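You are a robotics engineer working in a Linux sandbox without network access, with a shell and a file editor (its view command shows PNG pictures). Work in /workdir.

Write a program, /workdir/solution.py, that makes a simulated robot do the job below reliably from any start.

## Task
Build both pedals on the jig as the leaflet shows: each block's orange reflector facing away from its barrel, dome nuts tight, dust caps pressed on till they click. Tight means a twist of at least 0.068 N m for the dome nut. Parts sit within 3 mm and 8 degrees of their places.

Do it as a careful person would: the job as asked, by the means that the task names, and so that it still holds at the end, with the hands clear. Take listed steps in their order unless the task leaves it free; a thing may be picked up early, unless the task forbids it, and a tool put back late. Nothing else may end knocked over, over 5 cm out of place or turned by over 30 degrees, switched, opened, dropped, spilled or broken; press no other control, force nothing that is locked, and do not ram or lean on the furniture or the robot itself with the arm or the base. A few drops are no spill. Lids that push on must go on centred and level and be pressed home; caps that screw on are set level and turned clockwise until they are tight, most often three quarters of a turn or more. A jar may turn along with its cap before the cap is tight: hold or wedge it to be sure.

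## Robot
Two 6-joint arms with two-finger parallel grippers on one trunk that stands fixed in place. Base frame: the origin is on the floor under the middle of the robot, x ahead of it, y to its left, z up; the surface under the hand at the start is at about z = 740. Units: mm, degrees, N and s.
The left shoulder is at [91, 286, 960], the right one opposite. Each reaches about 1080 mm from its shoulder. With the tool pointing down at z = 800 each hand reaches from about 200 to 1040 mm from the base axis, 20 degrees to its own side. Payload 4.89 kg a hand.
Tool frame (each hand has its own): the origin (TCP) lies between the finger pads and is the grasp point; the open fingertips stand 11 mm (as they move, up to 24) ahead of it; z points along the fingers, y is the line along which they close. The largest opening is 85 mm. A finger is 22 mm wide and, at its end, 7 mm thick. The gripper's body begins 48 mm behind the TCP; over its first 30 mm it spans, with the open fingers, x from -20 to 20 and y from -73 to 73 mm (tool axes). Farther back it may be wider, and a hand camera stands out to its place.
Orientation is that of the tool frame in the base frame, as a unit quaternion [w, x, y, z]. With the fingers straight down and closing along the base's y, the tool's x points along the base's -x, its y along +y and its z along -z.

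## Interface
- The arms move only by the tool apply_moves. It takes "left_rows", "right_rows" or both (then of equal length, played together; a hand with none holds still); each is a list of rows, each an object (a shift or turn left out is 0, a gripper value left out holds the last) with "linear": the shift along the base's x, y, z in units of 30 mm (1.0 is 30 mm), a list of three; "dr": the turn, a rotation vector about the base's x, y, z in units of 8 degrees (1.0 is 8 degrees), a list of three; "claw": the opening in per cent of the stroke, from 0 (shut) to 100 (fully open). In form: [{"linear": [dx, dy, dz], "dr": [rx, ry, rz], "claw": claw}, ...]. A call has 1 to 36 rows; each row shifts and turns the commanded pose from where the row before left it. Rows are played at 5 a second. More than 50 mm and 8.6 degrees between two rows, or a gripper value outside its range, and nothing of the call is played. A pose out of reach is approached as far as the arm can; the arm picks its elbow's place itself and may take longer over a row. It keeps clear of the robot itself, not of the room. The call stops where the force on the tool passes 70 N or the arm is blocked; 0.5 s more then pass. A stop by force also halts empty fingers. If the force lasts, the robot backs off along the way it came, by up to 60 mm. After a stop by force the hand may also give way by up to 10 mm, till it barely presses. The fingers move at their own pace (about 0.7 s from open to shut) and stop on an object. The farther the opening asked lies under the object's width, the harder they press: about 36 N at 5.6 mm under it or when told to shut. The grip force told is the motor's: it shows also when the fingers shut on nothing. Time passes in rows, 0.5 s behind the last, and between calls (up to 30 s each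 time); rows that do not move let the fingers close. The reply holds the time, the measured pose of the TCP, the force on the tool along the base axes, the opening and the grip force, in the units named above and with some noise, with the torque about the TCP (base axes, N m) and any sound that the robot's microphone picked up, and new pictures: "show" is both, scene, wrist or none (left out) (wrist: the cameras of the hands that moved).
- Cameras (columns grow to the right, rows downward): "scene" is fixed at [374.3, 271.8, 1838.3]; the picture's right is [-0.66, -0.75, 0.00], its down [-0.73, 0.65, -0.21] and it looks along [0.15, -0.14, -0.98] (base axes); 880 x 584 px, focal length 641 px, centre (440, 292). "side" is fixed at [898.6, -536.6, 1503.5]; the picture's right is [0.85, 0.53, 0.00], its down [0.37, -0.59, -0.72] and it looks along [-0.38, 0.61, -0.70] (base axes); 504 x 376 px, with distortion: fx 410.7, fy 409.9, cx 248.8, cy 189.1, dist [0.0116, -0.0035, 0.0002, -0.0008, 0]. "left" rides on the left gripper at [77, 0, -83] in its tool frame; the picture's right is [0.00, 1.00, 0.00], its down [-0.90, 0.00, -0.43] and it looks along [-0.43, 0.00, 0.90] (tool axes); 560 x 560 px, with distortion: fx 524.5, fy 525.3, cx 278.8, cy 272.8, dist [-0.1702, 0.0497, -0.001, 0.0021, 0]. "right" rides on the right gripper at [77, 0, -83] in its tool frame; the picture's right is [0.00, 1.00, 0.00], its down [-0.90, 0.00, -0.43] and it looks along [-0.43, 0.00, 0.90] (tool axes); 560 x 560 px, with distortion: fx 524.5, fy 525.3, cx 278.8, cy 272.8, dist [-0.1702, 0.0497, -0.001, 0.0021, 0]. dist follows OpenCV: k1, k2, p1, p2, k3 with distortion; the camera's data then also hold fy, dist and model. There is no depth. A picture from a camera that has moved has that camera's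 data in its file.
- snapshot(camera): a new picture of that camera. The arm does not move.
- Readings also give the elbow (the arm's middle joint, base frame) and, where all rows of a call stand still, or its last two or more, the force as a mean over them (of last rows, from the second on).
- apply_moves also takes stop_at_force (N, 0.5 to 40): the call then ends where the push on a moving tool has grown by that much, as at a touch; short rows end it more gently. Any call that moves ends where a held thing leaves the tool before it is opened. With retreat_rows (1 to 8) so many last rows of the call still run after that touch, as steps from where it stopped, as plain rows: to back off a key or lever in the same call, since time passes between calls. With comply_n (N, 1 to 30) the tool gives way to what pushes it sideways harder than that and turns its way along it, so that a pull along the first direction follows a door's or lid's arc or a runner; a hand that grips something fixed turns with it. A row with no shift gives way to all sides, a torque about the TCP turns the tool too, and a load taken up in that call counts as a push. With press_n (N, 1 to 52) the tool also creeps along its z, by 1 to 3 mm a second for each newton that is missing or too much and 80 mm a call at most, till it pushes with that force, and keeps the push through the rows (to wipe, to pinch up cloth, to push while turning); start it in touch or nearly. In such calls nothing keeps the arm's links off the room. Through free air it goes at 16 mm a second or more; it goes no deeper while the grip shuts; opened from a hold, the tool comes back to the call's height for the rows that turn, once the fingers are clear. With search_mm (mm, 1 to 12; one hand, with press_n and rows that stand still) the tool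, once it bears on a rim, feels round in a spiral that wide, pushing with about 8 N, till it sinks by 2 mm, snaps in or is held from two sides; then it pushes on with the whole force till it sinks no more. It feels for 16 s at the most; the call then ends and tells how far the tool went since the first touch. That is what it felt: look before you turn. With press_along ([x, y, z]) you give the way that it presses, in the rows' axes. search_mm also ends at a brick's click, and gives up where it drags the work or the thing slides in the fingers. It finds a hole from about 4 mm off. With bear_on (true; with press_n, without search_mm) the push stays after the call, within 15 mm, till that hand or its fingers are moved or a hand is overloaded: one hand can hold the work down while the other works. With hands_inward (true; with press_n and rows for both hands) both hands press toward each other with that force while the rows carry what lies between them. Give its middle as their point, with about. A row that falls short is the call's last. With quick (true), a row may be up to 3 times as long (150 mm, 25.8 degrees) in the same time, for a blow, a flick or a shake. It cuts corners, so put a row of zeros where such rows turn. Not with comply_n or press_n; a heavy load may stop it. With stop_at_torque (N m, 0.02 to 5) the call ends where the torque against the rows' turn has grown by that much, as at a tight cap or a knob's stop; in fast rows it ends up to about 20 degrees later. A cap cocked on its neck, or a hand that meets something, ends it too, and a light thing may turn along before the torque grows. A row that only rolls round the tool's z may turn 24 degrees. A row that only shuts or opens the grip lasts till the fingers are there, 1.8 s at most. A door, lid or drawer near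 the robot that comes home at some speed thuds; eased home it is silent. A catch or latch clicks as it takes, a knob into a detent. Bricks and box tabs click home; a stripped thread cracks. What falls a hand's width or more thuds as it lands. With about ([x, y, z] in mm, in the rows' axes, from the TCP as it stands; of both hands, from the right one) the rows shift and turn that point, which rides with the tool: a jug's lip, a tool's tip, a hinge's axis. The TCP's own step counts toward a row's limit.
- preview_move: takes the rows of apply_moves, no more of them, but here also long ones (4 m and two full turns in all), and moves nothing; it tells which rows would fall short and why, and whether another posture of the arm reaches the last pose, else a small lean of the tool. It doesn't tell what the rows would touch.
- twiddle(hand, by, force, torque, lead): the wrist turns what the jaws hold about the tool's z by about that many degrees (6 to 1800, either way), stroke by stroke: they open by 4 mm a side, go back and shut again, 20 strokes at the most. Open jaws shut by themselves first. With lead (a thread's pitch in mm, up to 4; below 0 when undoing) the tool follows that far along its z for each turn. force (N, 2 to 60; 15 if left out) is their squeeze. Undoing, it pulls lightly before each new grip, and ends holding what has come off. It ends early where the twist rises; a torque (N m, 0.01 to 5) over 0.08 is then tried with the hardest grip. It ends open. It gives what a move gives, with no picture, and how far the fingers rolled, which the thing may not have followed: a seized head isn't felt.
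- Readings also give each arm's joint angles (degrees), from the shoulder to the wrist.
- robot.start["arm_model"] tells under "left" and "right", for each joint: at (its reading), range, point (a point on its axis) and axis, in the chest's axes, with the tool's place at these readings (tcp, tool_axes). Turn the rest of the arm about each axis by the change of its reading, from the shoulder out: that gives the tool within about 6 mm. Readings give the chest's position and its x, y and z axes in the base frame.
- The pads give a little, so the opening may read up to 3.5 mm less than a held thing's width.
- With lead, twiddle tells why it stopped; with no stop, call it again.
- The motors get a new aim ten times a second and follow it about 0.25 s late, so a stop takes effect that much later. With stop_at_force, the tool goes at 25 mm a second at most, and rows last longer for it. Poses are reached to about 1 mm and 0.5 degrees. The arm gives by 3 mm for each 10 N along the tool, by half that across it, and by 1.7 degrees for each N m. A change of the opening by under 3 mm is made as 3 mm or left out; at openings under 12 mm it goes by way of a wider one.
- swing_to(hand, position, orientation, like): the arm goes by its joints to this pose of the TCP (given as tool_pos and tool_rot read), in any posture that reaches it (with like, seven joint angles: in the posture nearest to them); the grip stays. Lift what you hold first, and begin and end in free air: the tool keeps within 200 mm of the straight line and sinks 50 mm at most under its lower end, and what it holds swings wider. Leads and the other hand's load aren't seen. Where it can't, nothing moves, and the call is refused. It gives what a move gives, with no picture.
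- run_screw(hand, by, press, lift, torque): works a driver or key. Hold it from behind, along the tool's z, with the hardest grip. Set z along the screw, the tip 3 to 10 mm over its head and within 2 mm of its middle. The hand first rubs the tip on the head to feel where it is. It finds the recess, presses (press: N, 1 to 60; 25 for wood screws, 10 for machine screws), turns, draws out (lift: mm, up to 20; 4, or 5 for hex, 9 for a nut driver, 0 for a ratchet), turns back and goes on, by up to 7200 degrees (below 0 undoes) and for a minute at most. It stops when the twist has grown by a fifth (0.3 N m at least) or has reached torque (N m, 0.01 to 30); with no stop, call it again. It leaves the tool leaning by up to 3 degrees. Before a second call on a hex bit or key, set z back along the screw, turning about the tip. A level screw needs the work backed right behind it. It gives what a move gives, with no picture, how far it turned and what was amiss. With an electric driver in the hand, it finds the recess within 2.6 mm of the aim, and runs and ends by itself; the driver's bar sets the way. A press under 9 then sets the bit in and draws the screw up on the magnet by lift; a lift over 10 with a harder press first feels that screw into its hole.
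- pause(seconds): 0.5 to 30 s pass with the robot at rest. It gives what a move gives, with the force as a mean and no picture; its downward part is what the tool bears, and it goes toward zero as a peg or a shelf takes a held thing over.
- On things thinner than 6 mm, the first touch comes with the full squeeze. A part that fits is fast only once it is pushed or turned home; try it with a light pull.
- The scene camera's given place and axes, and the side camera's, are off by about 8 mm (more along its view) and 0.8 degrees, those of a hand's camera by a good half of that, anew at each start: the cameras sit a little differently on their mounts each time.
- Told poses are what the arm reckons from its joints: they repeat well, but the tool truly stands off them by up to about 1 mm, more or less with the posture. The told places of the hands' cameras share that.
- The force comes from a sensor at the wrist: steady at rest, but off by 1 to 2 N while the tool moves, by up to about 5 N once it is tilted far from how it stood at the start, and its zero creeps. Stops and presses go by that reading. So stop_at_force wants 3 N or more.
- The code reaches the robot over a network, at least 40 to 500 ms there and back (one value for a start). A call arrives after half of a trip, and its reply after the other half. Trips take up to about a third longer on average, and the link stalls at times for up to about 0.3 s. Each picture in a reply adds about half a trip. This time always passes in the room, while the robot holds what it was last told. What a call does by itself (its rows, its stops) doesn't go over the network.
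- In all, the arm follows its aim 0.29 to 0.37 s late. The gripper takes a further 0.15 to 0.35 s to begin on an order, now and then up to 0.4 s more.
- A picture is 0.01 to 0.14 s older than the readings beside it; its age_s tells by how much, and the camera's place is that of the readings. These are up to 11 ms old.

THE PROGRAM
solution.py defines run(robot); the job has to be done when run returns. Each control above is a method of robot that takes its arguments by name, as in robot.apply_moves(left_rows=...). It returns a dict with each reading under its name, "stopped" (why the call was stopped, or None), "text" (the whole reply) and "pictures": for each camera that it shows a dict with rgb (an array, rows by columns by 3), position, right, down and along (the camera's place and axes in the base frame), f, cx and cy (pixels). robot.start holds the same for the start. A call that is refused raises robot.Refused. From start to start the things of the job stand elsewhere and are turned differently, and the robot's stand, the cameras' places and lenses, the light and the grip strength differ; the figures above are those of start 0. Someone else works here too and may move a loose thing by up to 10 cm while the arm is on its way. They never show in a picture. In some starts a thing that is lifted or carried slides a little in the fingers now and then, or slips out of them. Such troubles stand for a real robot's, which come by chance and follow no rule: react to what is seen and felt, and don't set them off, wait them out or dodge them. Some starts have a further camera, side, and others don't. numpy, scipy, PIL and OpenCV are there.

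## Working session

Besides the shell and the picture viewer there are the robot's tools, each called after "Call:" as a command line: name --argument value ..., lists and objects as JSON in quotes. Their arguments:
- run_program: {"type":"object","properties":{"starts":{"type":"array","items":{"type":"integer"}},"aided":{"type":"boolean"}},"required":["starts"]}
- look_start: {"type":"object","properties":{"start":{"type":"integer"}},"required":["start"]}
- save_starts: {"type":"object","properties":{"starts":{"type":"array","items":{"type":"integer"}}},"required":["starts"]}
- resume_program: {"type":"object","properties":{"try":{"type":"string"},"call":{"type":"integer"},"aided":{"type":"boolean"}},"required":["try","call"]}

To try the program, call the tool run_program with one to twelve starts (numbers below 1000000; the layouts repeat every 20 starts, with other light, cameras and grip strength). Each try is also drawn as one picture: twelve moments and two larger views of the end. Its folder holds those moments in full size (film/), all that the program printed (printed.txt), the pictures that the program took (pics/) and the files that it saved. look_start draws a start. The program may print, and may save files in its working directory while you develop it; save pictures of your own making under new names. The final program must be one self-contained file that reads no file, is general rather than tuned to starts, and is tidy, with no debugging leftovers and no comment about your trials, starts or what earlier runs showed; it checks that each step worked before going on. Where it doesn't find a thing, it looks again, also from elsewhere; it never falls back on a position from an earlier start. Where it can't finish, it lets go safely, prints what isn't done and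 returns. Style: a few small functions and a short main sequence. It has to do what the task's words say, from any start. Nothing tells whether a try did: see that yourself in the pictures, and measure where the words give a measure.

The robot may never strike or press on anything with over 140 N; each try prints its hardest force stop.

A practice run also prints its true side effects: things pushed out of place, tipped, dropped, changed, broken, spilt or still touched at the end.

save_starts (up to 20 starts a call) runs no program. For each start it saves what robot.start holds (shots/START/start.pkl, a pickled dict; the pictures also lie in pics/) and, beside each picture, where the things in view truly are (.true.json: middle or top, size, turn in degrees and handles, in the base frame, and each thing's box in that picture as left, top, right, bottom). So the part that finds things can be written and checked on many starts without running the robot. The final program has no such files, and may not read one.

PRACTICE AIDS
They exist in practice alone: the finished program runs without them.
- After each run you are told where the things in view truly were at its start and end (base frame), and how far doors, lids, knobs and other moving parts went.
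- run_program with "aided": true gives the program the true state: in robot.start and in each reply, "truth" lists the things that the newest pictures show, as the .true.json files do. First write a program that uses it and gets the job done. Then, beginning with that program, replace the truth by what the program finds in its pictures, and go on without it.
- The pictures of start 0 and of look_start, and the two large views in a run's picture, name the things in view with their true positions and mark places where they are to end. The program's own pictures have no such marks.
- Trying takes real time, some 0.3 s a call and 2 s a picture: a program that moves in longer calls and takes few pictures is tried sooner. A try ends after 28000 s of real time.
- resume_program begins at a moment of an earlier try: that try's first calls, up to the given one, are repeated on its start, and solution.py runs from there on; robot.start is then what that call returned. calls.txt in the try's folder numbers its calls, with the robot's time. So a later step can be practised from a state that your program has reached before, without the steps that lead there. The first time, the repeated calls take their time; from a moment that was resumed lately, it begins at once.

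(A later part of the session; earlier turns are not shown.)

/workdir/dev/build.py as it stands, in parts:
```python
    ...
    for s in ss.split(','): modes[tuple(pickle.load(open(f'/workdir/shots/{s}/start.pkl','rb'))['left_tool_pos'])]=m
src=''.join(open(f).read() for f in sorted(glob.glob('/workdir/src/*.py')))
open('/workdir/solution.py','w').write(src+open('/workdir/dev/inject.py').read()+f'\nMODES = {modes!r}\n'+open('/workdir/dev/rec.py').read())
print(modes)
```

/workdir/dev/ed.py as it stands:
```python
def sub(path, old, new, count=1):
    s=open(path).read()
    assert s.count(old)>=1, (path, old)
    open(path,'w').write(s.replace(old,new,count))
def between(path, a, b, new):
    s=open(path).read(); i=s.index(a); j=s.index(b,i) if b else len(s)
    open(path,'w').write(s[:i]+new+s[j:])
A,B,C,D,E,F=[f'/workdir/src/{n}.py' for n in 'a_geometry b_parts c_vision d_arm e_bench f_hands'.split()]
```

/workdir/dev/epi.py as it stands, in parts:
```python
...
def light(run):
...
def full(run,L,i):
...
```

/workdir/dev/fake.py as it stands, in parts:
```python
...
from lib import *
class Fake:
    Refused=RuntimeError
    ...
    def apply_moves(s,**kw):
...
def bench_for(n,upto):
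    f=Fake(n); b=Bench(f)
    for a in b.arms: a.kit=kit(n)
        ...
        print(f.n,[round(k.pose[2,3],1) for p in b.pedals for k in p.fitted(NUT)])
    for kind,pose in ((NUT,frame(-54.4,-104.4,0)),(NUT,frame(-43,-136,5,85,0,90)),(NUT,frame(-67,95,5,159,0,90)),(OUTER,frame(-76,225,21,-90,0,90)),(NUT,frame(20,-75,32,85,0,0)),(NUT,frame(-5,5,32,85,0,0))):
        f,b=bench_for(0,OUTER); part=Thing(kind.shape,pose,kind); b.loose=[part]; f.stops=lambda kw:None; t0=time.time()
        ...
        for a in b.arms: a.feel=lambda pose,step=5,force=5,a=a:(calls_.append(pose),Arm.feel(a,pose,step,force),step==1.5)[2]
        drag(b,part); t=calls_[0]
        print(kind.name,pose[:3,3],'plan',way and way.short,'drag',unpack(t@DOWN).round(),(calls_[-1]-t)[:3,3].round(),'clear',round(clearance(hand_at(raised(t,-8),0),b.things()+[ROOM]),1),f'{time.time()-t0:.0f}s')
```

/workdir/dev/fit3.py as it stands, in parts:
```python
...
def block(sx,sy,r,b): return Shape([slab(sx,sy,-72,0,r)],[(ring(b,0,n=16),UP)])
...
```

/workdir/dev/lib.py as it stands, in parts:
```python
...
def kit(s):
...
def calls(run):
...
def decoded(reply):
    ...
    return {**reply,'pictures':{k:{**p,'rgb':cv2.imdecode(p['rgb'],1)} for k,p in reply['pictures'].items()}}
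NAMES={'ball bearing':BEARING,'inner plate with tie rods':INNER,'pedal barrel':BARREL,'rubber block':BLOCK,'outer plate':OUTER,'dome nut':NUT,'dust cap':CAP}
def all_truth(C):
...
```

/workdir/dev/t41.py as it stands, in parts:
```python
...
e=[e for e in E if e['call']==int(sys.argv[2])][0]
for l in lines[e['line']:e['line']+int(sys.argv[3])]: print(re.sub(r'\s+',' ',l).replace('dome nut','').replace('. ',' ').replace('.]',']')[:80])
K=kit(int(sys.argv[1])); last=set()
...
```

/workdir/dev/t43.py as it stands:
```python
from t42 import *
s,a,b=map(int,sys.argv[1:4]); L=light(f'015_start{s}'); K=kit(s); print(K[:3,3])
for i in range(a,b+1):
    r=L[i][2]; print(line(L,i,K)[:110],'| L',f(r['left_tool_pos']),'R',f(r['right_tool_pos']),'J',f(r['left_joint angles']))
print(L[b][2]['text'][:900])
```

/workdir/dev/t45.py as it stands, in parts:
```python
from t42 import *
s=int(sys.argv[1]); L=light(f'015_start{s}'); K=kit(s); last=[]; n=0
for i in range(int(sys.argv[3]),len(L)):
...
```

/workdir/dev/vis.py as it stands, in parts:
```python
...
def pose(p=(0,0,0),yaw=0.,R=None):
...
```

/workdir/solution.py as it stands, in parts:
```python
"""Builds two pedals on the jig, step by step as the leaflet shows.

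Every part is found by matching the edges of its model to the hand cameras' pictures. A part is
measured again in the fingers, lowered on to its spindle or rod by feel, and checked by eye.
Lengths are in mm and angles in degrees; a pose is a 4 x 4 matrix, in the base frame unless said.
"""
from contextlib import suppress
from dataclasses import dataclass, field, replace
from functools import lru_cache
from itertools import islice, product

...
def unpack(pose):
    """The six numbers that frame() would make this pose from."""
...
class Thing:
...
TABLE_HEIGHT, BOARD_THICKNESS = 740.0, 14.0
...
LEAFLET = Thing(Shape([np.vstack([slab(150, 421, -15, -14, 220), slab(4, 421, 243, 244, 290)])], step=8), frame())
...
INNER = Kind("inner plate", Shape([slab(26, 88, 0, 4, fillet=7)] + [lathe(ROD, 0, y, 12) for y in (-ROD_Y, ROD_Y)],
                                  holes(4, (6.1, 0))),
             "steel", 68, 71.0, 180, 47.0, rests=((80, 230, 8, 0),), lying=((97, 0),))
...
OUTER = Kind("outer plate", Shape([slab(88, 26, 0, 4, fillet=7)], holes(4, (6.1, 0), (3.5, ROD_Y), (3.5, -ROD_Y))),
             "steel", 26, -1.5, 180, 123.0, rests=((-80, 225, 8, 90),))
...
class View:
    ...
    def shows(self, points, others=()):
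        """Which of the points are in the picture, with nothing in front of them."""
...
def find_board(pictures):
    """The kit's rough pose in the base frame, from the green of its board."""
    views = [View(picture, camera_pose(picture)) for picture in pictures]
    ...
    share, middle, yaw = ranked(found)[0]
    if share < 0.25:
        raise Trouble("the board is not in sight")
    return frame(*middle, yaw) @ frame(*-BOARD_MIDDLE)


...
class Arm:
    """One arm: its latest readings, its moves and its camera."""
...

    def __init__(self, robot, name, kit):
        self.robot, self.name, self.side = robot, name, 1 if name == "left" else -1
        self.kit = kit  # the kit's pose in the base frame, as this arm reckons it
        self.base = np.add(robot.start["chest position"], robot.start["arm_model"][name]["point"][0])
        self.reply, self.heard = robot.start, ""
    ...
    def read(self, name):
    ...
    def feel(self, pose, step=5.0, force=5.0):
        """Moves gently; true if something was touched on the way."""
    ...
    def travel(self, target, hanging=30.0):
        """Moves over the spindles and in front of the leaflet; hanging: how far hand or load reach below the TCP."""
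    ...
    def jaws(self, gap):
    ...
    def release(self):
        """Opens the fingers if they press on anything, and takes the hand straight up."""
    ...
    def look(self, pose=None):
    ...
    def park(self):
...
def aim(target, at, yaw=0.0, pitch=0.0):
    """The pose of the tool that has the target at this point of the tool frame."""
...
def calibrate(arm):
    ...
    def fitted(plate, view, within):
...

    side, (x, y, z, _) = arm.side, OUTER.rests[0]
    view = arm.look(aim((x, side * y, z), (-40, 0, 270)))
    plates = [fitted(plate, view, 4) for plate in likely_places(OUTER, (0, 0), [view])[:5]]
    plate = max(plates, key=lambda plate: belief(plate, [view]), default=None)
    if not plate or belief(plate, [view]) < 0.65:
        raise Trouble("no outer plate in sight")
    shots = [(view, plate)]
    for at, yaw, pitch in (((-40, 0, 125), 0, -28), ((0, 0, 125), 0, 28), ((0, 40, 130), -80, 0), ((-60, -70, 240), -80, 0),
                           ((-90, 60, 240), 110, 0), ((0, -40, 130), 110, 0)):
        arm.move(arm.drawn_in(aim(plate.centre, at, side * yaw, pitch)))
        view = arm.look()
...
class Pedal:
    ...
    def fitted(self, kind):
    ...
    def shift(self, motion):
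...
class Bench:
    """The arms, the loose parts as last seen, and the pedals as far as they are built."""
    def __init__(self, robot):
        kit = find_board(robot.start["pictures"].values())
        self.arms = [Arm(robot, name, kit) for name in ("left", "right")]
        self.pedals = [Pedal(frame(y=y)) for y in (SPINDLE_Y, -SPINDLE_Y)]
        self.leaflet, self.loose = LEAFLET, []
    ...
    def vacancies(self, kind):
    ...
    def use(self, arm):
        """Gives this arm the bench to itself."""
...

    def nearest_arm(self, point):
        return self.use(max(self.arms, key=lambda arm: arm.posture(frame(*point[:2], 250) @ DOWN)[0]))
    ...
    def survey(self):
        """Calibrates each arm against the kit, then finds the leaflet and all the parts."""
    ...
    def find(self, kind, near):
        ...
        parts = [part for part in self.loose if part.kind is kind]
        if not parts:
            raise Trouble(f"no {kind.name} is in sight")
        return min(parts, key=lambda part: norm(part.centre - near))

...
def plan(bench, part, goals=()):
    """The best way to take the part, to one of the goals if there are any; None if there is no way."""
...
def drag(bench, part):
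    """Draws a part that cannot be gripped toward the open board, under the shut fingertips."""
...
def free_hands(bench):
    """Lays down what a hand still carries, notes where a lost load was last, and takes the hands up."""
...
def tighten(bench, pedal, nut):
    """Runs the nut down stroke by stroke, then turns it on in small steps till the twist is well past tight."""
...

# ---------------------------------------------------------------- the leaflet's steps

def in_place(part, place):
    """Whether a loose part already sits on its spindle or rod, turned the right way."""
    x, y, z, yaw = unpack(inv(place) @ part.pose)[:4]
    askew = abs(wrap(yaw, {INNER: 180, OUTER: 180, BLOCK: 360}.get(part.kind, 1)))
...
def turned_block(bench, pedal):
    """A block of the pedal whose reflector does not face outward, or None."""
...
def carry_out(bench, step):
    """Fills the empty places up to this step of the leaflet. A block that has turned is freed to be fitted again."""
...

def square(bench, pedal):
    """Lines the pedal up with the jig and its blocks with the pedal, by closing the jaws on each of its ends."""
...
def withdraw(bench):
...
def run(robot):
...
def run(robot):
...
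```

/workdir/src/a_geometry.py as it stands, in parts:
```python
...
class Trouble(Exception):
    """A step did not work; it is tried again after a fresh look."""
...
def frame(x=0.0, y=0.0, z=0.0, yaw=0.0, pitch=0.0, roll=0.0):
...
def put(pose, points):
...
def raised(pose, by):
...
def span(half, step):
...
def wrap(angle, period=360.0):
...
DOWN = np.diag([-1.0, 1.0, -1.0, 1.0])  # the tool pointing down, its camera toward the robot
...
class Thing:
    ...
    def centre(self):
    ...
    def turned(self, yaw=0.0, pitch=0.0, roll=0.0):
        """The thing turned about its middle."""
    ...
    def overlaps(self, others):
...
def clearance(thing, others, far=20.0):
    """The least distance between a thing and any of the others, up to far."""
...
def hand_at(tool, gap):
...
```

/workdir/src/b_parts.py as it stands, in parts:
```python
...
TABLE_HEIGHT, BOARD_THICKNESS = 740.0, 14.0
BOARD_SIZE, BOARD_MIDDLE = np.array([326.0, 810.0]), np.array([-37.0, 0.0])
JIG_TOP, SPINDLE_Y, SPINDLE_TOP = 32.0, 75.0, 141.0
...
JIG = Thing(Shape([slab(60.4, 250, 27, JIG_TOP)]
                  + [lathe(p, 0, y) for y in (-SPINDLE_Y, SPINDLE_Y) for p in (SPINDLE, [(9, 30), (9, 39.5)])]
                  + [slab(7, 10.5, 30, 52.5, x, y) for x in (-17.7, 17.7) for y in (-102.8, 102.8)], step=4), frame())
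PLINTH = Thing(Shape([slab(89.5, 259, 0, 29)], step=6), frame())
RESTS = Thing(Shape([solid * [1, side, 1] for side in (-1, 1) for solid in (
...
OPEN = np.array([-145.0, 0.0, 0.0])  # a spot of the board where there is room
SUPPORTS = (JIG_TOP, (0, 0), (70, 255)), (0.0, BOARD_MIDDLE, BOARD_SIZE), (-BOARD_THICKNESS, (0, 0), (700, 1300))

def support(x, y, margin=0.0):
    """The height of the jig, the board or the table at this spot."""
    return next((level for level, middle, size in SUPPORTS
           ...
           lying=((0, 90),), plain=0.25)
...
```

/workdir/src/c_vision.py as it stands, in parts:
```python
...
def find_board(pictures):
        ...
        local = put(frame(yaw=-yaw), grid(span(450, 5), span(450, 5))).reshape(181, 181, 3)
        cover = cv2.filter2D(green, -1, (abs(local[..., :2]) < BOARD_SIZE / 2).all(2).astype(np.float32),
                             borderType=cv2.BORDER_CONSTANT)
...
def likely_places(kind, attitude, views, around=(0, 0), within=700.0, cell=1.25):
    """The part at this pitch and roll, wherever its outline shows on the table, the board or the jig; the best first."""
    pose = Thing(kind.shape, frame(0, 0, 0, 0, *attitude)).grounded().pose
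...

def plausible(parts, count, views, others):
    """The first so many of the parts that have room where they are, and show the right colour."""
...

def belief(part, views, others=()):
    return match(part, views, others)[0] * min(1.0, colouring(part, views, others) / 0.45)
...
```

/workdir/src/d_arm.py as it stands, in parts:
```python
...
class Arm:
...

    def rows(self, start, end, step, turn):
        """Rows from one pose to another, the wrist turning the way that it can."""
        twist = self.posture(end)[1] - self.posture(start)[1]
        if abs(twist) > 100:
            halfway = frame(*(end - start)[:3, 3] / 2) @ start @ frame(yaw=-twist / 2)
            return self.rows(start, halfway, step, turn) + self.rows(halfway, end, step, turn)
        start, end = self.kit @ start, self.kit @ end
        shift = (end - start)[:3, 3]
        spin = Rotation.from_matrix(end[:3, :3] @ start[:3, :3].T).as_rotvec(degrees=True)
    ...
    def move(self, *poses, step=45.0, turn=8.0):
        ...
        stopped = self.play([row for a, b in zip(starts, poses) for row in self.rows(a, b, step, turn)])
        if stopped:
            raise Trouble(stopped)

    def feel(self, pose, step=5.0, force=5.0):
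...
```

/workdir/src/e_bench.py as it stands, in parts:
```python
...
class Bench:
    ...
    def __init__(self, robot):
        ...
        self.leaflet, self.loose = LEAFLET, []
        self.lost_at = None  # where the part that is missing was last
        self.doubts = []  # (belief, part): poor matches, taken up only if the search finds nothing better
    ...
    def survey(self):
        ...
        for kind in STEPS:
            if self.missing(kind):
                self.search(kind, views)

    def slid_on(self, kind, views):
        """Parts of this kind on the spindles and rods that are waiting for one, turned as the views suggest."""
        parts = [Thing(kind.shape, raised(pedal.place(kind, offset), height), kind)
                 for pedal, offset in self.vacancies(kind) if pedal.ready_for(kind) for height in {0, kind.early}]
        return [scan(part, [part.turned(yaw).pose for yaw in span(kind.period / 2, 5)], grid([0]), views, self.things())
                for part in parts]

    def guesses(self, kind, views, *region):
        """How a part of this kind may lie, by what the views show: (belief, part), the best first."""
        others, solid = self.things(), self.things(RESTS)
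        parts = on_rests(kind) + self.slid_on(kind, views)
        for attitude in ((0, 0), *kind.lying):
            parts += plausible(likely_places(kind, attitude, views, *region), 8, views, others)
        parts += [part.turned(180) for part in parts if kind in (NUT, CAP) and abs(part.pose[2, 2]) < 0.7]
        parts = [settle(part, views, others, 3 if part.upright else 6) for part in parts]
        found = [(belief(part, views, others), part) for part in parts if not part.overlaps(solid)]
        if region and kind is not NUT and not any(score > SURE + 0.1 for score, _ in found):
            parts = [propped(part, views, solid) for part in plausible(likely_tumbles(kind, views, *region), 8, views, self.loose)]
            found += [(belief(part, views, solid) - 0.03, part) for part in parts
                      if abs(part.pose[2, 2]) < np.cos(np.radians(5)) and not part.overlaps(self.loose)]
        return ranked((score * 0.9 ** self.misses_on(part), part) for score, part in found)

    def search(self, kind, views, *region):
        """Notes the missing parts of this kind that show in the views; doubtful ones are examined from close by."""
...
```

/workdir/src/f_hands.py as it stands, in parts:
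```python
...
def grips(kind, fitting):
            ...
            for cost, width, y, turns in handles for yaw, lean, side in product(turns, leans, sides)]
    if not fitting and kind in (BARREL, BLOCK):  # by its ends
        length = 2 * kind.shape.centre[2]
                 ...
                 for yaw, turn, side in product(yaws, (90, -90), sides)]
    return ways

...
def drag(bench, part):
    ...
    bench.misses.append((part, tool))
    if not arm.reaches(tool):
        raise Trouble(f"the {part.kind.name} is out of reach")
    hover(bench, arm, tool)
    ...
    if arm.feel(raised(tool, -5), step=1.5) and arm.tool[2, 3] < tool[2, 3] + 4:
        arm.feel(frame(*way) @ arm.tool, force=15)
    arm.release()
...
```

```bash
cd /workdir && rm -rf src_old3 && cp -r src src_old3 && cd dev && python - <<'E'
from ed import *
# the board with its rim, the plinth as a support
sub(B,"BOARD_SIZE, BOARD_MIDDLE = np.array([326.0, 810.0]), np.array([-37.0, 0.0])","BOARD_SIZE, BOARD_MIDDLE, BOARD_RIM = np.array([338.0, 822.0]), np.array([-37.0, 0.0]), 6.0")
sub(B,"SUPPORTS = (JIG_TOP, (0, 0), (70, 255)), (0.0, BOARD_MIDDLE, BOARD_SIZE), (-BOARD_THICKNESS, (0, 0), (700, 1300))",
"""SUPPORTS = ((JIG_TOP, (0, 0), (60, 250)), (28.0, (0, 0), (90, 260)),  # height, middle and size of jig, plinth, board and table
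            (0.0, BOARD_MIDDLE, BOARD_SIZE), (-BOARD_THICKNESS, (0, 0), (700, 1300)))""")
sub(B,'"""The height of the jig, the board or the table at this spot."""','"""The height at which a thing would lie at this spot."""')
sub(C,"(abs(local[..., :2]) < BOARD_SIZE / 2)","(abs(local[..., :2]) < BOARD_SIZE / 2 - BOARD_RIM)")
sub(C,"wherever its outline shows on the table, the board or the jig; the best first","wherever its outline shows on one of the supports; the best first")
between(C,"def plausible(","def belief(","")
# paths and arrival
between(D,"    def rows(self, start","        start, end = self.kit",'''    def rows(self, start, end, step, turn):
        """Rows from one pose to another, the wrist turning the way that it can."""
        first, last = self.posture(start)[1], self.posture(end)[1]
        if abs(last - first) > 100 or norm((end - start)[:2, 3]) > 300:
            halfway = frame(*(end - start)[:3, 3] / 2) @ start
            halfway = halfway @ frame(yaw=self.posture(halfway)[1] - (first + last) / 2)
            return self.rows(start, halfway, step, turn) + self.rows(halfway, end, step, turn)
''')
sub(D,'''        if stopped:
            raise Trouble(stopped)
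''','''        if stopped or norm((self.tool - poses[-1])[:3, 3]) > 25:
            raise Trouble(stopped or f"the {self.name} hand has fallen short")
''')
# phantoms
sub(E,'''        self.lost_at = None''','''        self.first_views, self.first_parts = [], []  # the bench as it was surveyed
        self.lost_at = None''')
sub(E,'''            if self.missing(kind):
                self.search(kind, views)

    def slid_on''','''            if self.missing(kind):
                self.search(kind, views)
        if not any(map(self.missing, STEPS)):
            self.first_views, self.first_parts = views, [replace(part) for part in self.loose]

    def is_scenery(self, part, views):
        """Whether the survey showed much the same edges there, though no part lay there then."""
        return (bool(self.first_views) and not part.overlaps(self.first_parts)
                and match(part, self.first_views, self.first_parts, blur=1.2) > 0.6 * match(part, views, blur=1.2))

    def plausible(self, parts, views, others):
        """The first few of the parts that have room where they are, show the right colour and are no scenery."""
        return list(islice((part for part in parts if not part.overlaps(others) and colouring(part, views, others) > 0.25
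                            and not self.is_scenery(part, views)), 8))

    def slid_on''')
between(E,"    def guesses(self","    def search(self",'''    def guesses(self, kind, views, *region):
        """How a part of this kind may lie, by what the views show: (belief, part), the best first."""
        others, solid, known = self.things(), self.things(RESTS), self.things(RESTS, JIG, PLINTH)
        parts = on_rests(kind) + self.slid_on(kind, views)
        for attitude in ((0, 0), *kind.lying):
            parts += self.plausible(likely_places(kind, attitude, views, *region), views, others)
        parts += [part.turned(180) for part in parts if kind in (NUT, CAP) and abs(part.pose[2, 2]) < 0.7]
        parts = [settle(part, views, others, 3 if part.upright else 6) for part in parts]
        found = [(belief(part, views, others), part) for part in parts if not part.overlaps(solid)]
        if region and kind is not NUT and not any(score > SURE + 0.1 for score, _ in found):
            parts = [propped(part, views, solid) for part in self.plausible(likely_tumbles(kind, views, *region), views, known)]
            found += [(belief(part, views, solid) - 0.03, part) for part in parts
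                      if abs(part.pose[2, 2]) < np.cos(np.radians(5)) and not part.overlaps(known)]
        return ranked((score * 0.9 ** self.misses_on(part), part) for score, part in found if not self.is_scenery(part, views))

''')
# a nut can be taken at any turn; dragging needs room for the hand
between(F,"    if not fitting and kind in (BARREL, BLOCK):","    return ways",'''    if not fitting and kind in (BARREL, BLOCK, NUT):  # by its ends; a nut at any turn
        length, turns = 2 * kind.shape.centre[2], range(0, 360, 30) if kind is NUT else (90, -90)
        ways += [(45 + abs(side), length, grip(frame(0, 0, length / 2, yaw, 90) @ DOWN @ frame(yaw=turn), length, side))
                 for yaw, turn, side in product(yaws, turns, sides)]
''')
sub(F,'''    if not arm.reaches(tool):
        raise Trouble(f"the {part.kind.name} is out of reach")''','''    if not arm.reaches(tool) or min(clearance(hand_at(raised(tool, by), 0), others) for by in (0, 40, 80)) < 1:
        raise Trouble(f"the {part.kind.name} cannot be got at")''')
E
grep -n "plausible" ../src/*.py
```

```text
../src/e_bench.py:119:    def plausible(self, parts, views, others):
../src/e_bench.py:136:            parts += self.plausible(likely_places(kind, attitude, views, *region), views, others)
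../src/e_bench.py:141:            parts = [propped(part, views, solid) for part in self.plausible(likely_tumbles(kind, views, *region), views, known)]
```

```bash
cd /workdir/dev && cat > lazy.py <<'E'
"""Recorded runs, read lazily, with the survey replayed by the run's own source."""
from epi import *
from replay import sheet
import io, contextlib
class Lazy:
    Refused=RuntimeError
    def __init__(s,run): s.run=run; s.L=light(run); s.start=decoded(full(run,s.L,0)[2]); s.i=0
    def __getattr__(s,name):
        def call(**kw): s.i+=1; return dict(decoded(full(s.run,s.L,s.i)[2]),index=s.i)
        return call
def surveyed(run):
    f=f'/workdir/dev/cache/{run}.survey.pkl'; r=Lazy(run)
    if not os.path.exists(f):
        ns={}; exec(open(f'/workdir/runs/{run}/solution.py').read().split('# ---- development only')[0],ns)
        B_=ns['Bench']; b=B_(r); idx=[]; ov=B_.overview
        def overview(self,arm): x=ov(self,arm); idx.extend(y['index'] for y in x); return x
        B_.overview=overview
        with contextlib.redirect_stdout(io.StringIO()): ns['free_hands'](b); b.survey()
        pickle.dump(([(a.kit,a.mount) for a in b.arms],b.leaflet.pose,idx,[(p.kind.name,p.pose) for p in b.loose]),open(f,'wb'))
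    cal,leaf,idx,loose=pickle.load(open(f,'rb')); b=Bench(r); b.leaflet=Thing(LEAFLET.shape,leaf); KINDS={k.name:k for k in STEPS}
    for a,(k,m) in zip(b.arms,cal): a.kit,a.mount=k,m
    b.first_views=[view(b,r,i) for i in idx]; b.first_parts=[Thing(KINDS[n].shape,p,KINDS[n]) for n,p in loose]
    return b,r
def view(b,r,i):
    name,kw,rep=full(r.run,r.L,i); a=b.arms['left_rows' not in kw]; a.reply=decoded(rep); return a.view(a.reply)
def truths(r,i):
    K=kit(int(r.run.split('start')[1])); out=[]
    for t in r.L[i][2].get('truth') or []:
        k=NAMES.get(t['name'])
        if k: out.append(Thing(k.shape,inv(K)@frame(*t['centre'],t['yaw']+(90 if k in (INNER,NUT) else 0),t['tilt'])@frame(*-k.shape.centre),k))
    return out
def overviews(r,after=0):
    """Runs of nine pictures from the height of the overview."""
    pics=[i for i in range(after,len(r.L)) if r.L[i][2]['pictures']]
    z=lambda i: r.L[i][2][('left' if 'left_rows' in r.L[i][1] else 'right')+'_tool_pos'][2]-754
    out=[]; j=0
    while j+9<=len(pics):
        if all(abs(z(i)-260)<12 for i in pics[j:j+9]): out.append(pics[j:j+9]); j+=9
        else: j+=1
    return out
def furnish(b,r,pics,kind):
    """Fills the bench with the true parts but those of this kind."""
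    T=[]
    for i in pics:
        for t in truths(r,i):
            if not any(norm(t.centre-u.centre)<5 and t.kind is u.kind for u in T): T.append(t)
    b.loose=[]
    for p in b.pedals: p.parts=[]
    for t in T:
        on=abs(t.centre[0])<8 and abs(t.centre[1])<112 and t.centre[2]>40
        if on: b.pedals[int(t.centre[1]<0)].parts.append(t)
        elif t.kind is not kind and t.upright: b.loose.append(t)
    return [t for t in T if t.kind is kind and not any(t in p.parts for p in b.pedals)]
E
cat > t46.py <<'E'
from lazy import *
KN={'inner':INNER,'outer':OUTER,'nut':NUT,'block':BLOCK}
for a in sys.argv[1:]:
    s,after,k=a.split(':'); kind=KN[k]; b,r=surveyed(f'015_start{s}'); O=overviews(r,int(after))[:2]
    for pics in O:
        V=[view(b,r,i) for i in pics]; real=furnish(b,r,pics,kind); t0=time.time(); G=b.guesses(kind,V); out=[]
        for sc,p in G:
            if not any(norm(p.centre-u.centre)<20 for _,u in out): out.append((sc,p))
        print(a,pics[0],f'{time.time()-t0:.0f}s real',[(t.centre.round().astype(int).tolist(),round(np.degrees(np.arccos(t.pose[2,2])))) for t in real])
        print('   ',' '.join(f"{sc:.2f}{p.centre.round().astype(int).tolist()}".replace(' ','') for sc,p in out[:7]),flush=True)
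E
(python t46.py 85:1072:outer 87:624:nut 82:145:inner 2>&1 | tail -14) & (python t46.py 86:685:outer 90:897:nut 84:501:inner 2>&1 | tail -14 > /tmp/b.txt); wait; cat /tmp/b.txt
```

```text
85:1072:outer 1235 6s real [([-56, 189, 2], 0), ([-80, -225, 10], 0)]
    0.85[-56,189,2] 0.35[-32,204,2] 0.34[-79,175,2] 0.27[81,395,2] 0.26[50,397,2] 0.19[42,660,-12] 0.17[-188,363,2]
85:1072:outer 1292 6s real [([-56, 189, 2], 0), ([-80, -225, 10], 0)]
    0.85[-55,189,2] 0.35[-32,204,2] 0.35[-79,175,2] 0.26[30,397,2] 0.26[81,395,2] 0.25[56,397,2] 0.18[-188,363,2]
87:624:nut 653 11s real [([-43, 97, 34], 0), ([-150, -200, 14], 0)]
    0.43[-43,97,34] 0.32[-150,199,15] 0.29[-150,260,15] 0.22[47,55,33] 0.17[-206,146,5] 0.16[-206,401,5] 0.15[-205,357,5]
87:624:nut 708 11s real [([-43, 97, 34], 0), ([-150, -200, 14], 0)]
    0.43[-150,-260,14] 0.41[-150,-200,14] 0.23[19,-89,39] 0.16[65,53,6] 0.15[144,-193,-9] 0.15[-71,-227,5] 0.13[16,-57,38]
82:145:inner 173 16s real [([74, 186, 8], 97), ([80, -230, 52], 0)]
    0.78[74,186,8] 0.29[118,165,44] 0.23[42,661,30] 0.19[80,645,30] 0.17[-170,241,8] 0.14[-170,180,8] 0.14[-214,208,30]
82:145:inner 228 14s real [([74, 186, 8], 97), ([80, -230, 52], 0)]
    0.77[80,-230,51] 0.33[-244,-302,-6] 0.31[-244,-254,-6] 0.23[-21,-395,43] 0.21[-3,72,91] 0.19[-81,-394,43] 0.17[-215,-211,30]
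86:685:outer 1365 6s real [([-5, 218, 13], 90)]
    0.23[-30,-427,-12] 0.23[62,-427,-12] 0.23[-10,-427,-12] 0.23[-58,-427,-12] 0.22[-79,-427,-12] 0.11[-64,-226,2] 0.00[-83,222,10]
86:685:outer 2141 6s real [([-5, 218, 13], 90)]
    0.24[-42,-426,-12] 0.24[-8,-427,-12] 0.23[52,-427,-12] 0.22[-77,-426,-12] 0.00[-83,222,10] -0.25[-77,-222,10]
90:897:nut 947 11s real [([-66, 38, 5], 90)]
    0.41[-66,38,5] 0.37[-151,199,15] 0.31[-150,260,15] 0.26[4,201,5] 0.25[-205,-65,5] 0.24[43,53,34] 0.20[19,57,37]
90:897:nut 1002 11s real [([-66, 38, 5], 90)]
    0.47[-141,-309,5] 0.30[-150,-200,15] 0.27[-68,39,6] 0.24[-150,-260,15] 0.16[-205,-212,5] 0.16[-205,-370,5] 0.15[-205,-307,5]
84:501:inner 587 16s real [([-84, -103, 12], 92)]
    0.33[85,-179,8] 0.33[-244,-284,-6] 0.25[-244,-30,-6] 0.22[-139,-108,8] 0.21[-80,-136,8] 0.18[-99,-104,44] 0.16[69,-424,30]
84:501:inner 646 13s real [([-84, -103, 12], 92)]
    0.43[-243,193,-7] 0.40[-243,-12,-6] 0.39[-243,224,-7] 0.37[-214,162,30] 0.33[-248,363,-6] 0.31[-214,210,30] 0.26[-172,369,8]
```

```bash
cd /workdir/dev && cat > t47.py <<'E'
from epi import *
for run in sys.argv[1:]:
    L=light(run); print(run); i=0
    while i<len(L):
        n,kw,r=L[i]
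        if 'stop_at_torque' in kw and r['stopped']:
            a='left' if 'left_rows' in kw else 'right'; j=i+1; seq=[]
            z=max(k for k in range(i) if 'stop_at_force' in L[k][1]); zero=np.mean([L[k][2][a+'_torque'][2] for k in (z+1,z+2,z+3)])
            while L[j][1].get(a+'_rows')==[{'dr':[0,0,-0.5]}]:
                seq.append((np.mean([L[k][2][a+'_torque'][2] for k in (j+1,j+2,j+3)])-zero,L[j+3][2][a+'_finger_gap'])); j+=4
            print(' ',i,f"stop {r[a+'_torque'][2]-zero:.2f} grip {r[a+'_gripper_force']:.0f}:",' '.join(f'{t*1000:.0f}/{g:.1f}' for t,g in seq)); i=j
        i+=1
E
python t47.py 015_start81 015_start88 015_start92
```

```text
015_start81
  482 stop 0.00 grip 42: 27/9.9 33/9.9 60/9.9 40/9.9 50/9.9 83/9.9 93/9.9 107/9.9 110/9.9 127/9.9
  574 stop -0.10 grip 42: -20/9.9 53/9.9 53/9.9 87/9.9 77/9.9 87/9.9 100/10.5 107/10.5 123/10.5
  691 stop -0.05 grip 42: 37/9.9 43/9.9 67/9.9 10/9.9 70/9.9 87/9.9 110/9.9 107/9.9 130/9.9
  789 stop -0.08 grip 42: 20/9.9 63/9.9 50/9.9 73/9.9 83/9.9 87/9.9 87/9.9 90/9.9 130/10.5
015_start88
  472 stop -0.01 grip 30: 0/10.1 -3/10.1 -7/10.1 -10/10.1 -20/10.1 -27/10.1 -3/10.1 -3/10.1 33/10.1 27/10.1 33/10.1 13/10.1 13/10.1 -10/10.1 -13/10.1 13/10.1 27/10.1 27/10.1 10/10.1 3/10.1
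  567 stop -0.10 grip 31: 7/10.1 47/10.1 50/10.4 100/10.4 100/10.4 113/10.4 103/10.4 77/10.8 110/10.8 117/11.2
  649 stop -0.02 grip 31: -13/10.1 20/10.1 -17/10.1 17/10.1 3/10.1 -3/10.1 13/10.1 20/10.1 -3/10.1 37/10.1 0/10.1 -7/10.1 -13/10.1 -7/10.1 -13/10.1 3/10.1 20/10.1 3/10.1 23/10.1
  735 stop -0.02 grip 31: 50/10.1 47/10.1 73/10.1 50/10.1 83/10.1 90/10.4 90/10.4 80/10.4 110/10.4 100/10.8 103/10.8 107/11.2
  849 stop -0.04 grip 30: -3/10.1 -37/10.1 -33/10.1 -17/10.1 -27/10.1 10/10.1 -3/10.1 -13/10.1 -10/10.1
  900 stop -0.10 grip 30: 17/10.1 37/10.1 37/10.4 90/10.4 57/10.4 80/10.4 67/10.4 57/10.8 67/10.8 60/11.2
  997 stop -0.03 grip 31: 7/10.1 -17/10.1 -17/10.1 -20/10.1 -7/10.1 3/10.1 3/10.1 10/10.1 10/10.1 -7/10.1
  1042 stop -0.11 grip 30: -3/10.1 37/10.1 60/10.1 83/10.1 60/10.4 87/10.4 97/10.4 100/10.4 87/10.4 87/10.8 120/10.8
015_start92
  479 stop -0.09 grip 31: -10/10.0 10/10.0 23/10.0 43/10.0 40/10.0 57/10.0 93/10.0 80/10.4 97/10.4 77/10.4 67/10.4 90/10.7 67/10.7 97/11.1 87/11.1 73/11.1 73/11.5
  609 stop -0.08 grip 32: 17/10.0 57/10.0 63/10.0 70/10.0 47/10.0 83/10.4 73/10.4 57/10.4 120/10.4
  685 stop 0.00 grip 31: -10/10.0 -37/10.0 -43/10.0 -13/10.0
  736 stop -0.02 grip 32: -40/10.0 -10/10.0 -23/10.0 -23/10.0 -20/10.0 -10/10.0 -13/10.0 -7/10.0 3/10.0 3/10.0 -13/10.0 53/10.0 33/10.0 87/10.0 80/10.0 80/10.0 107/10.0 110/10.4 113/10.4 97/10.4
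  821 stop -0.09 grip 32: -3/10.0 93/10.4 120/10.4
  885 stop -0.08 grip 32: 3/10.0 50/10.0 43/10.0 27/10.0 53/10.0 100/10.0 97/10.4 93/10.4 110/10.4 123/10.4
```

```bash
cd /workdir/dev && cat > t48.py <<'E'
"""Per run: the fitted blocks' yaw error at the first nut, and the largest after it."""
from epi import *
for d in sorted(glob.glob('../runs/*/calls.pkl')):
    run=d.split('/')[2]
    if run[:3]<'009' or run[:3]=='012': continue
    L=light(run); K=kit(int(run.split('start')[1])); first=None; seq={}
    for i,(n,kw,r) in enumerate(L):
        T=[(t,put(inv(K),t['centre'])) for t in r.get('truth') or []]
        if first is None and any(t['name']=='dome nut' and c[2]>130 and abs(c[0])<10 for t,c in T): first=i
        if first:
            for t,c in T:
                if t['name']=='rubber block' and abs(c[0])<15 and c[2]>80: seq.setdefault(int(round(c[1]/40)),[]).append(round(wrap(t['yaw']-90,180)))
    if seq: print(run,' '.join(f'{v[0]}>{max(v,key=abs)}>{v[-1]}' for k,v in sorted(seq.items())))
E
python t48.py
```

```text
010_start1 0>-6>2 0>-7>1 0>-6>2 -89>-90>-86
010_start12 1>2>2 89>89>86 -3>-8>-1 -1>-6>2
010_start4 1>-5>4 0>-7>3 -1>-8>-1 1>-5>1
013_start62 5>5>-3 5>6>-1 -1>-1>0 -1>8>8
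013_start66 -2>-2>-1 -1>-1>-1 -1>-1>-1 0>1>0
013_start68 -1>-2>-2 0>-1>-1 -1>-3>-2 -1>-1>0
013_start69 0>-2>-1 2>2>1 -1>-5>-5 1>-5>-5
013_start71 4>4>-3 8>8>0 1>3>3 0>0>0
013_start76 -1>-1>0 0>-1>-1 -1>-2>-2 0>-1>-1
013_start77 3>3>2 1>1>1 -1>-1>-1 -3>-3>-2
015_start81 0>-7>-1 1>-9>-3 1>-5>0 2>-4>1
015_start87 2>13>13 3>11>11 1>2>2 -1>-1>0
015_start88 -1>-9>-3 0>-5>1 -2>-7>-1 -1>-8>-2
015_start90 1>2>2 0>1>1 -1>-2>-2 -1>-2>-2
015_start92 -2>-9>-3 0>-7>-1 -4>-9>-3 -1>-6>0
015_start97 -1>-3>3 -1>-4>-4 0>-3>-3 0>-3>-3
```

```bash
cd /workdir/dev && python - <<'E'
from ed import *
between(A,'"""Builds two','from contextlib','''"""Builds two pedals on the jig, step by step as the leaflet shows.

Every part is found by matching the edges of its model to the hand cameras' pictures. It is looked at
once more before it is gripped, lowered on to its spindle or rod by feel, and checked by eye or ear.
A part that lies awkwardly, or has been dropped or moved, is searched for and stood up first.

Lengths are in mm and angles in degrees. A pose is a 4 x 4 matrix, unless said otherwise in the kit's
frame: on the board under the middle of the jig, x toward the leaflet, y along the jig, z up.
"""
''')
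sub(C,'"""The kit\'s rough pose in the base frame, from the green of its board."""','"""The kit\'s rough pose in the base frame, from the green of its board; None if that does not show."""')
sub(C,'''    if share < 0.25:
        raise Trouble("the board is not in sight")
    return frame(*middle, yaw) @ frame(*-BOARD_MIDDLE)''','''    return frame(*middle, yaw) @ frame(*-BOARD_MIDDLE) if share > 0.25 else None''')
sub(D,'''    def __init__(self, robot, name, kit):''','''    def __init__(self, robot, name):''')
sub(D,'''        self.kit = kit  # the kit's pose in the base frame, as this arm reckons it
''','''        # the kit's pose in the base frame, as this arm reckons it; under the hand until the kit has been seen
        self.kit = frame(*robot.start[f"{name}_tool_pos"][:2], TABLE_HEIGHT + BOARD_THICKNESS)
''')
between(D,"    side, (x, y, z, _) = arm.side","    shots = [(view",'''    side, (x, y, z, _) = arm.side, OUTER.rests[0]
    for at, yaw in (((-40, 0, 270), 0), ((-60, 0, 330), -60), ((-60, 0, 330), 90)):
        view = arm.look(aim((x, side * y, z), at, side * yaw))
        plates = [fitted(plate, view, 4) for plate in likely_places(OUTER, (0, 0), [view])[:5]]
        plate = max(plates, key=lambda plate: belief(plate, [view]), default=None)
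        if plate and belief(plate, [view]) > 0.65:
            break
    else:
        raise Trouble("no outer plate is in sight")
''')
sub(E,'''        kit = find_board(robot.start["pictures"].values())
        self.arms = [Arm(robot, name, kit) for name in ("left", "right")]
''','''        self.robot, self.arms = robot, [Arm(robot, name) for name in ("left", "right")]
''')
sub(E,'''    def nearest_arm(''','''    def withdraw(self):
        for arm in self.arms:
            arm.park()

    def locate(self):
        """Finds the kit roughly; if it does not show in the first pictures, the hands go aside for new ones."""
        kit = find_board(self.robot.start["pictures"].values())
        if kit is None:
            self.withdraw()
            kit = find_board(self.robot.apply_moves(left_rows=[{}], right_rows=[{}], show="both")["pictures"].values())
        if kit is None:
            raise Trouble("the board is not in sight")
        for arm in self.arms:
            arm.kit = kit

    def nearest_arm(''')
sub(E,'''        if not parts:
            raise Trouble(f"no {kind.name} is in sight")''','''        if not parts:
            self.first_views = []  # the next search takes nothing for scenery
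            raise Trouble(f"no {kind.name} is in sight")''')
between(F,"def square(bench",None,'''def square(bench):
    """Lines the pedals up with the jig and the blocks with their pedals, by closing the jaws on each end."""
    for pedal in bench.pedals:
        pedal.shift(frame(*pedal.pose[:3, 3]) @ inv(pedal.pose))
        for way in filter(None, (plan(bench, block, [block.pose]) for block in pedal.fitted(BLOCK))):
            arm = bench.use(way.arm)
            arm.jaws(way.opening)
            arm.travel(raised(way.tool, 55))
            if not arm.feel(way.tool):
                arm.jaws(0)
            arm.release()
    if any(turned_block(bench, pedal) or abs(unpack(pedal.pose)[3]) > 4 for pedal in bench.pedals):
        raise Trouble("a pedal is not in line with the jig")


def bolt_up(bench):
    """Tightens the nuts that are not yet tight."""
    carry_out(bench, NUT)
    for pedal in bench.pedals:
        for nut in pedal.fitted(NUT):
            if nut.pose[2, 3] > NUT.seat + 0.05:
                tighten(bench, pedal, nut)


def persist(bench, tries, step, *details):
    """Carries out the step; after trouble the hands are freed and it is tried again, while there is time."""
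    for left in reversed(range(tries)):
        try:
            free_hands(bench)
            return step(bench, *details)
        except Trouble as trouble:
            if not left or max(arm.reply["clock"] for arm in bench.arms) > PATIENCE:
                raise
            print(f"Trying again: {trouble}.")
            print("  clock", max(arm.reply["clock"] for arm in bench.arms))


def run(robot):
    bench = Bench(robot)
    try:
        persist(bench, 2, Bench.locate)
        persist(bench, 3, Bench.survey)
        for step in STEPS[:-1]:
            persist(bench, 16, carry_out, step)
        with suppress(Trouble):  # it is squared and checked again at the end
            persist(bench, 2, square)
        persist(bench, 16, bolt_up)
        persist(bench, 16, carry_out, CAP)
        persist(bench, 3, square)
    except Trouble as trouble:
        unfitted = [f"{len(bench.vacancies(kind))} x {kind.name}" for kind in STEPS if bench.vacancies(kind)]
        print(f"Not done: {trouble}. Not fitted: {', '.join(unfitted) or 'nothing'}.")
    with suppress(Trouble):
        persist(bench, 3, Bench.withdraw)
''')
sub(F,'''# ---------------------------------------------------------------- the leaflet's steps
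''','''# ---------------------------------------------------------------- the leaflet's steps

PATIENCE = 6000.0  # seconds after which a step that has failed is not tried again

''')
E
cat > final.py <<'E'
"""Writes solution.py: final.py [dev]"""
import glob,sys,re
src=''.join(open(f).read() for f in sorted(glob.glob('/workdir/src/*.py')))
if 'dev' in sys.argv: src+=open('/workdir/dev/rec.py').read()
else: src=re.sub(r'^ *print\("  .*\n','',src,flags=re.M)
compile(src,'s','exec'); open('/workdir/solution.py','w').write(src)
E
sed -i 's/^class Fake:/class Fake:/; s/f=Fake(n); b=Bench(f)/f=Fake(n); b=Bench(f)/' fake.py
python - <<'E'
import re
s=open('/workdir/dev/fake.py').read()
s=s.replace('''        for p in b.pedals:
            try: square(b,p)
            except Trouble as e: print(e)
            try: bolt_up(b,p)
            except Trouble as e: print(e)''','''        try: square(b)
        except Trouble as e: print(e)
        try: bolt_up(b)
        except Trouble as e: print(e)''').replace("        drag(b,part); t=calls_[0]","        try: drag(b,part); t=calls_[0]\n        except Trouble as e: print(e,pose[:3,3],'plan',way and way.short); continue")
s=s.replace("(NUT,frame(-67,95,5,159,0,90))","(NUT,frame(-59,109,5,146,0,90)),(NUT,frame(-67,95,5,159,0,90)),(NUT,frame(-43,97,28,60)),(NUT,frame(-66,38,5,20,0,90))")
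open('/workdir/dev/fake.py','w').write(s)
E
time python fake.py 2>&1 | grep -v "^  " | tail -20
```

```text
a pedal is not in line with the jig
253 [np.float64(127.0), np.float64(127.0), np.float64(127.0), np.float64(127.0)]
a pedal is not in line with the jig
253 [np.float64(127.0), np.float64(127.0), np.float64(127.0), np.float64(127.0)]
dome nut [ -54.4 -104.4    0. ] plan None drag [ -69. -104.   41.  180.   20.    0.] [-25. -25. -13.] clear 3.5 7s
dome nut [ -43. -136.    5.] plan None drag [ -36. -144.   42.   90.   -0.    0.] [-18. -30. -13.] clear 3.8 6s
dome nut [-59. 109.   5.] plan None drag [-68. 123.  38. 150.  20.   0.] [-35.  -0. -13.] clear 3.8 6s
dome nut [-67.  95.   5.] plan 0 drag [-69. 109.  40. 120.  20.   0.] [-35.   0. -13.] clear 4.8 4s
dome nut [-43.  97.  28.] plan 2 drag [-50.  97.  73.   0.  -0.   0.] [-34.  -9. -13.] clear 6.7 4s
dome nut [-66.  38.   5.] plan 0 drag [-71.  32.  40. 180.  20.   0.] [-34.  -9. -13.] clear 6.2 5s
outer plate [-76. 225.  21.] plan None drag [-83. 225.  66.   0.  -0.   0.] [ 35.   0. -13.] clear 20.0 1s
dome nut [ 20. -75.  32.] plan None drag [ 35. -75.  73.   0.  20.   0.] [ 35.  -0. -13.] clear 3.3 8s
dome nut [-5.  5. 32.] plan 0 drag [-5. -2. 77. 90. -0.  0.] [-35.  -0. -13.] clear 9.4 4s
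real	0m48.627s
user	0m48.026s
sys	0m0.161s
```

```bash
cd /workdir/dev && python - <<'E'
from ed import *
between(F,"        ways += [(45 + abs(side), length","    return ways",'''        ways += [(45 + abs(side) + abs(lean) / 8, length,
                  grip(frame(0, 0, length / 2, yaw, 90) @ DOWN @ frame(yaw=turn, pitch=lean), length, side))
                 for yaw, turn, lean, side in product(yaws, turns, span(22.5, 22.5), sides)]
''')
E
python fake.py 2>&1 | grep "plan" | cut -c1-60; python t43.py 97 410 424 | head -15 | cut -c1-100
```

```text
dome nut [ -54.4 -104.4    0. ] plan None drag [ -69. -104. 
dome nut [ -43. -136.    5.] plan None drag [ -36. -144.   4
dome nut [-59. 109.   5.] plan None drag [-68. 123.  38. 150
dome nut [-67.  95.   5.] plan 2 drag [-69. 109.  40. 120.  
dome nut [-43.  97.  28.] plan 2 drag [-50.  97.  73.   0.  
dome nut [-66.  38.   5.] plan 2 drag [-71.  32.  40. 180.  
outer plate [-76. 225.  21.] plan None drag [-83. 225.  66. 
dome nut [ 20. -75.  32.] plan None drag [ 35. -75.  73.   0
dome nut [-5.  5. 32.] plan 0 drag [-5. -2. 77. 90. -0.  0.]
[731.4  94.4 754. ]
410 991 l n1 d 0 0 0   @ -20 176 194 -119 0 -0 F 0 -1 -0 g 85.1  | L 711 270 948 R 331 -520 1056 J 2
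411 999 l n8 d -47 -69 -59   @ -67 107 135 -150 20 0 F -0 -2 -0 g 85.1  | L 664 202 889 R 331 -520 1
412 1000 l n1 d 0 0 0 claw0  @ -67 107 135 -150 20 0 F -1 -2 -0 g 0.0  | L 664 201 889 R 331 -520 10
413 1005 l n20 d -0 0 -97  5.0 @ -67 107 40 -150 20 0 F -0 -1 -0 g 0.0  | L 664 202 794 R 331 -520 1
414 1008 l n10 d -0 0 -15  5.0 @ -67 107 32 -150 20 -0 F -0 -2 1 g 0.0 stopped in row 8 (left hand):
415 1010 l n7 d -35 -0 0  15 @ -102 108 32 -150 20 -0 F 0 -2 -1 g 0.0  | L 629 202 786 R 331 -520 10
416 1011 l n1 d 0 0 0 claw10  @ -102 108 32 -150 20 -0 F -0 -2 -1 g 8.1  | L 629 202 786 R 331 -520 
417 1014 l n8 d 0 0 154   @ -102 108 186 -150 20 -0 F -0 -1 -1 g 8.1  | L 629 202 940 R 331 -520 105
418 1015 l n1 d 0 0 0 claw100  @ -102 108 185 -150 20 -0 F -0 -2 -1 g 85.1  | L 629 202 939 R 331 -5
419 1020 l n22 d -23 7 10   @ -126 113 196 0 -0 0 F 1 -1 -0 g 85.1  | L 605 208 950 R 331 -520 1056 
420 1022 l n1 d 0 0 0   @ -126 113 196 0 -0 0 F 0 -1 -0 g 85.1  | L 605 208 950 R 331 -520 1056 J 8 
421 1026 l n17 d 106 -59 -1   @ -21 54 195 120 -0 -0 F 1 0 0 g 85.1  | L 710 148 949 R 331 -520 1056
422 1027 l n1 d 0 0 0   @ -21 54 194 120 -0 -0 F 1 -0 0 g 85.1  | L 710 148 948 R 331 -520 1056 J 12
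423 1035 l n34 d 0 122 1   @ -20 176 195 -120 0 -0 F 0 -1 -0 g 85.1  | L 711 271 949 R 331 -520 1056
```

```bash
cd /workdir/dev && python - <<'E'
from ed import *
sub(F,"product(yaws, turns, span(22.5, 22.5), sides)","product(yaws, turns, (0, 11, -11), sides)")
sub(F,'''        arm.feel(frame(*way) @ arm.tool, force=15)''','''        arm.move(raised(arm.tool, -1.8))
        arm.feel(frame(*way) @ arm.tool, force=15)''')
E
python fake.py 2>&1 | grep "plan" | cut -c1-50; cat t8.py | head -50; cat t28.py
```

```text
dome nut [ -54.4 -104.4    0. ] plan None drag [ -
dome nut [ -43. -136.    5.] plan None drag [ -36.
dome nut [-59. 109.   5.] plan None drag [-68. 123
dome nut [-67.  95.   5.] plan 2 drag [-69. 109.  
dome nut [-43.  97.  28.] plan 2 drag [-50.  97.  
dome nut [-66.  38.   5.] plan 2 drag [-71.  32.  
outer plate [-76. 225.  21.] plan None drag [-83. 
dome nut [ 20. -75.  32.] plan None drag [ 35. -75
dome nut [-5.  5. 32.] plan 0 drag [-5. -2. 77. 90
from lib import *
class FakeArm:
    pass
def relay(b,part,way):
    arm=way.arm; arm.reply={**arm.reply,arm.name+'_finger_gap':way.width}; arm.load=Thing(part.shape,inv(way.grip),part.kind); got={}
    arm.travel=lambda t,h=0:got.update(tool=raised(t,-110)); arm.move=arm.feel=lambda *a,**k:None; arm.release=lambda:None
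    b.loose.remove(part); lay_down(b,arm); new=arm.load.moved(got['tool']); arm.load=None
    note='->(%d %d tilt %d drop %.0f%s)'%(*new.centre[:2],np.degrees(np.arccos(new.pose[2,2].clip(-1,1))),new.bottom,'' if effort(arm,got['tool'],part.kind)<99 else ' UNREACH')
    if new.pose[2,2]>0.9: new.pose=frame(*new.centre[:2],0,unpack(new.pose)[3])
    else: new=new.moved(frame(z=-new.bottom))
    b.loose.append(new); return new,note
def sequence(b,part,place,verbose=True):
    kind=part.kind; o=''
    turns=[0] if kind is BLOCK else range(0,360,180 if kind.period==180 else 30); goals=[raised(place@frame(yaw=t),kind.early) for t in turns]
    for _ in range(5):
        way=part.upright and plan(b,part,goals); direct=bool(way)
        way=way or plan(b,part)
        if not way: o+=' NONE!!!'; break
        oth=b.things(part); lean=np.degrees(np.arccos(np.clip(-way.grip[2,2],-1,1))); side=inv(way.grip)@[0,0,kind.grip+4,1]
        o+=' %s%s%s%s%s'%(way.arm.name[0],'/l%d'%round(lean) if lean>1 else '','/s%d'%side[0] if abs(side[0])>1 else '','/E' if way.width!=kind.width else '/n' if way.opening-kind.width<10 else '','/sh%d'%way.short if way.short>0 else '')
        c=clearance(hand_at(raised(way.tool,way.short),way.opening),oth)
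        if c<3: o+='/c%.1f'%c
        if direct: break
        part,note=relay(b,part,way); o+=note
    b.loose.remove(part); return kind.name[:3]+o
if __name__=='__main__':
  for s in map(int,sys.argv[1:]):
    st=Stub.__new__(Stub); st.start=pickle.load(open(f'../shots/{s}/start.pkl','rb'))
    t0=time.time(); b=Bench(st)
    for a in b.arms: a.kit=kit(s)
    b.loose=true_things(s); o=[]
    for kind in STEPS:
        b.loose+=[p for p in on_rests(kind) if not p.overlaps(b.loose)]
    for kind in STEPS:
        for pedal,offset in product(b.pedals,kind.offsets):
            place=pedal.place(kind,offset); parts=sorted([p for p in b.loose if p.kind is kind],key=lambda part: norm(part.centre-place[:3,3]))
            if parts:
                r=sequence(b,parts[0],place)
                if len(r)>5: o.append(r)
            pedal.parts.append(Thing(kind.shape,raised(place,kind.early*(kind is NUT)),kind))
        if kind in (NUT,CAP):
            for p in b.pedals:
                for k in p.fitted(BLOCK):
                    w=plan(b,k,[k.pose])
                    if not w or abs(w.tool[2,2])<.99 or w.opening<38 or norm((w.tool-k.pose)[:2,3])>1: o.append('sq '+(str((w.arm.name[0],w.opening,unpack(inv(k.pose)@w.tool@DOWN)[[0,1,4]].round().tolist())) if w else 'NONE'))
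    print(s,' | '.join(o),round(time.time()-t0),flush=True)
"""survey's detection on recorded runs, against the truth"""
from replay import *
import resource
for run in sys.argv[1:]:
    b,C=opened(run); s=number(run); K=kit(s); t0=time.time()
    idx=[i for i,c in enumerate(C[:90]) if c[0]=='apply_moves' and c[2].get('pictures')]
    idx=idx[7:13]+idx[20:26]; views=[view_at(b,C,i)[1] for i in idx]
    T=[t for t in all_truth([C[i] for i in [0]+idx]) if t['name'] in NAMES]; out=[]
    def examine(kind,point): out.append(f'examine {kind.name} {point.round()}'); return (0,None)
    b.examine=examine; lows=[]
    for kind in STEPS:
        for part in on_rests(kind):
            seen=settle(part,views,b.things(),1 if kind is NUT else 3); sc=belief(seen,views,b.things()); lows.append((kind.name[:3],round(sc,2)))
            if sc>kind.plain and not seen.overlaps(b.loose): b.loose.append(part if kind is NUT else seen)
    for kind in STEPS:
        if b.missing(kind):
            G=b.guesses(kind,views); acc=[]
            for sc,p in G:
                if not p.overlaps(b.loose+[q for _,q in acc]) and len(acc)<b.missing(kind)+1: acc.append((sc,p))
            def err(p): return min([norm(put(inv(K),t['centre'])-p.centre) for t in T if NAMES[t['name']] is kind]+[99])
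            out.append(kind.name[:3]+' '+' '.join(f'{sc:.2f}({err(p):.0f})' for sc,p in acc)); b.loose+=[p for _,p in acc[:b.missing(kind)]]
    print(run[-7:],'nut',min(v for k,v in lows if k=='dom'),'rest',min(v for k,v in lows if k!='dom'),'|',' | '.join(out),f'{time.time()-t0:.0f}s',resource.getrusage(0).ru_maxrss//1024,flush=True)
```

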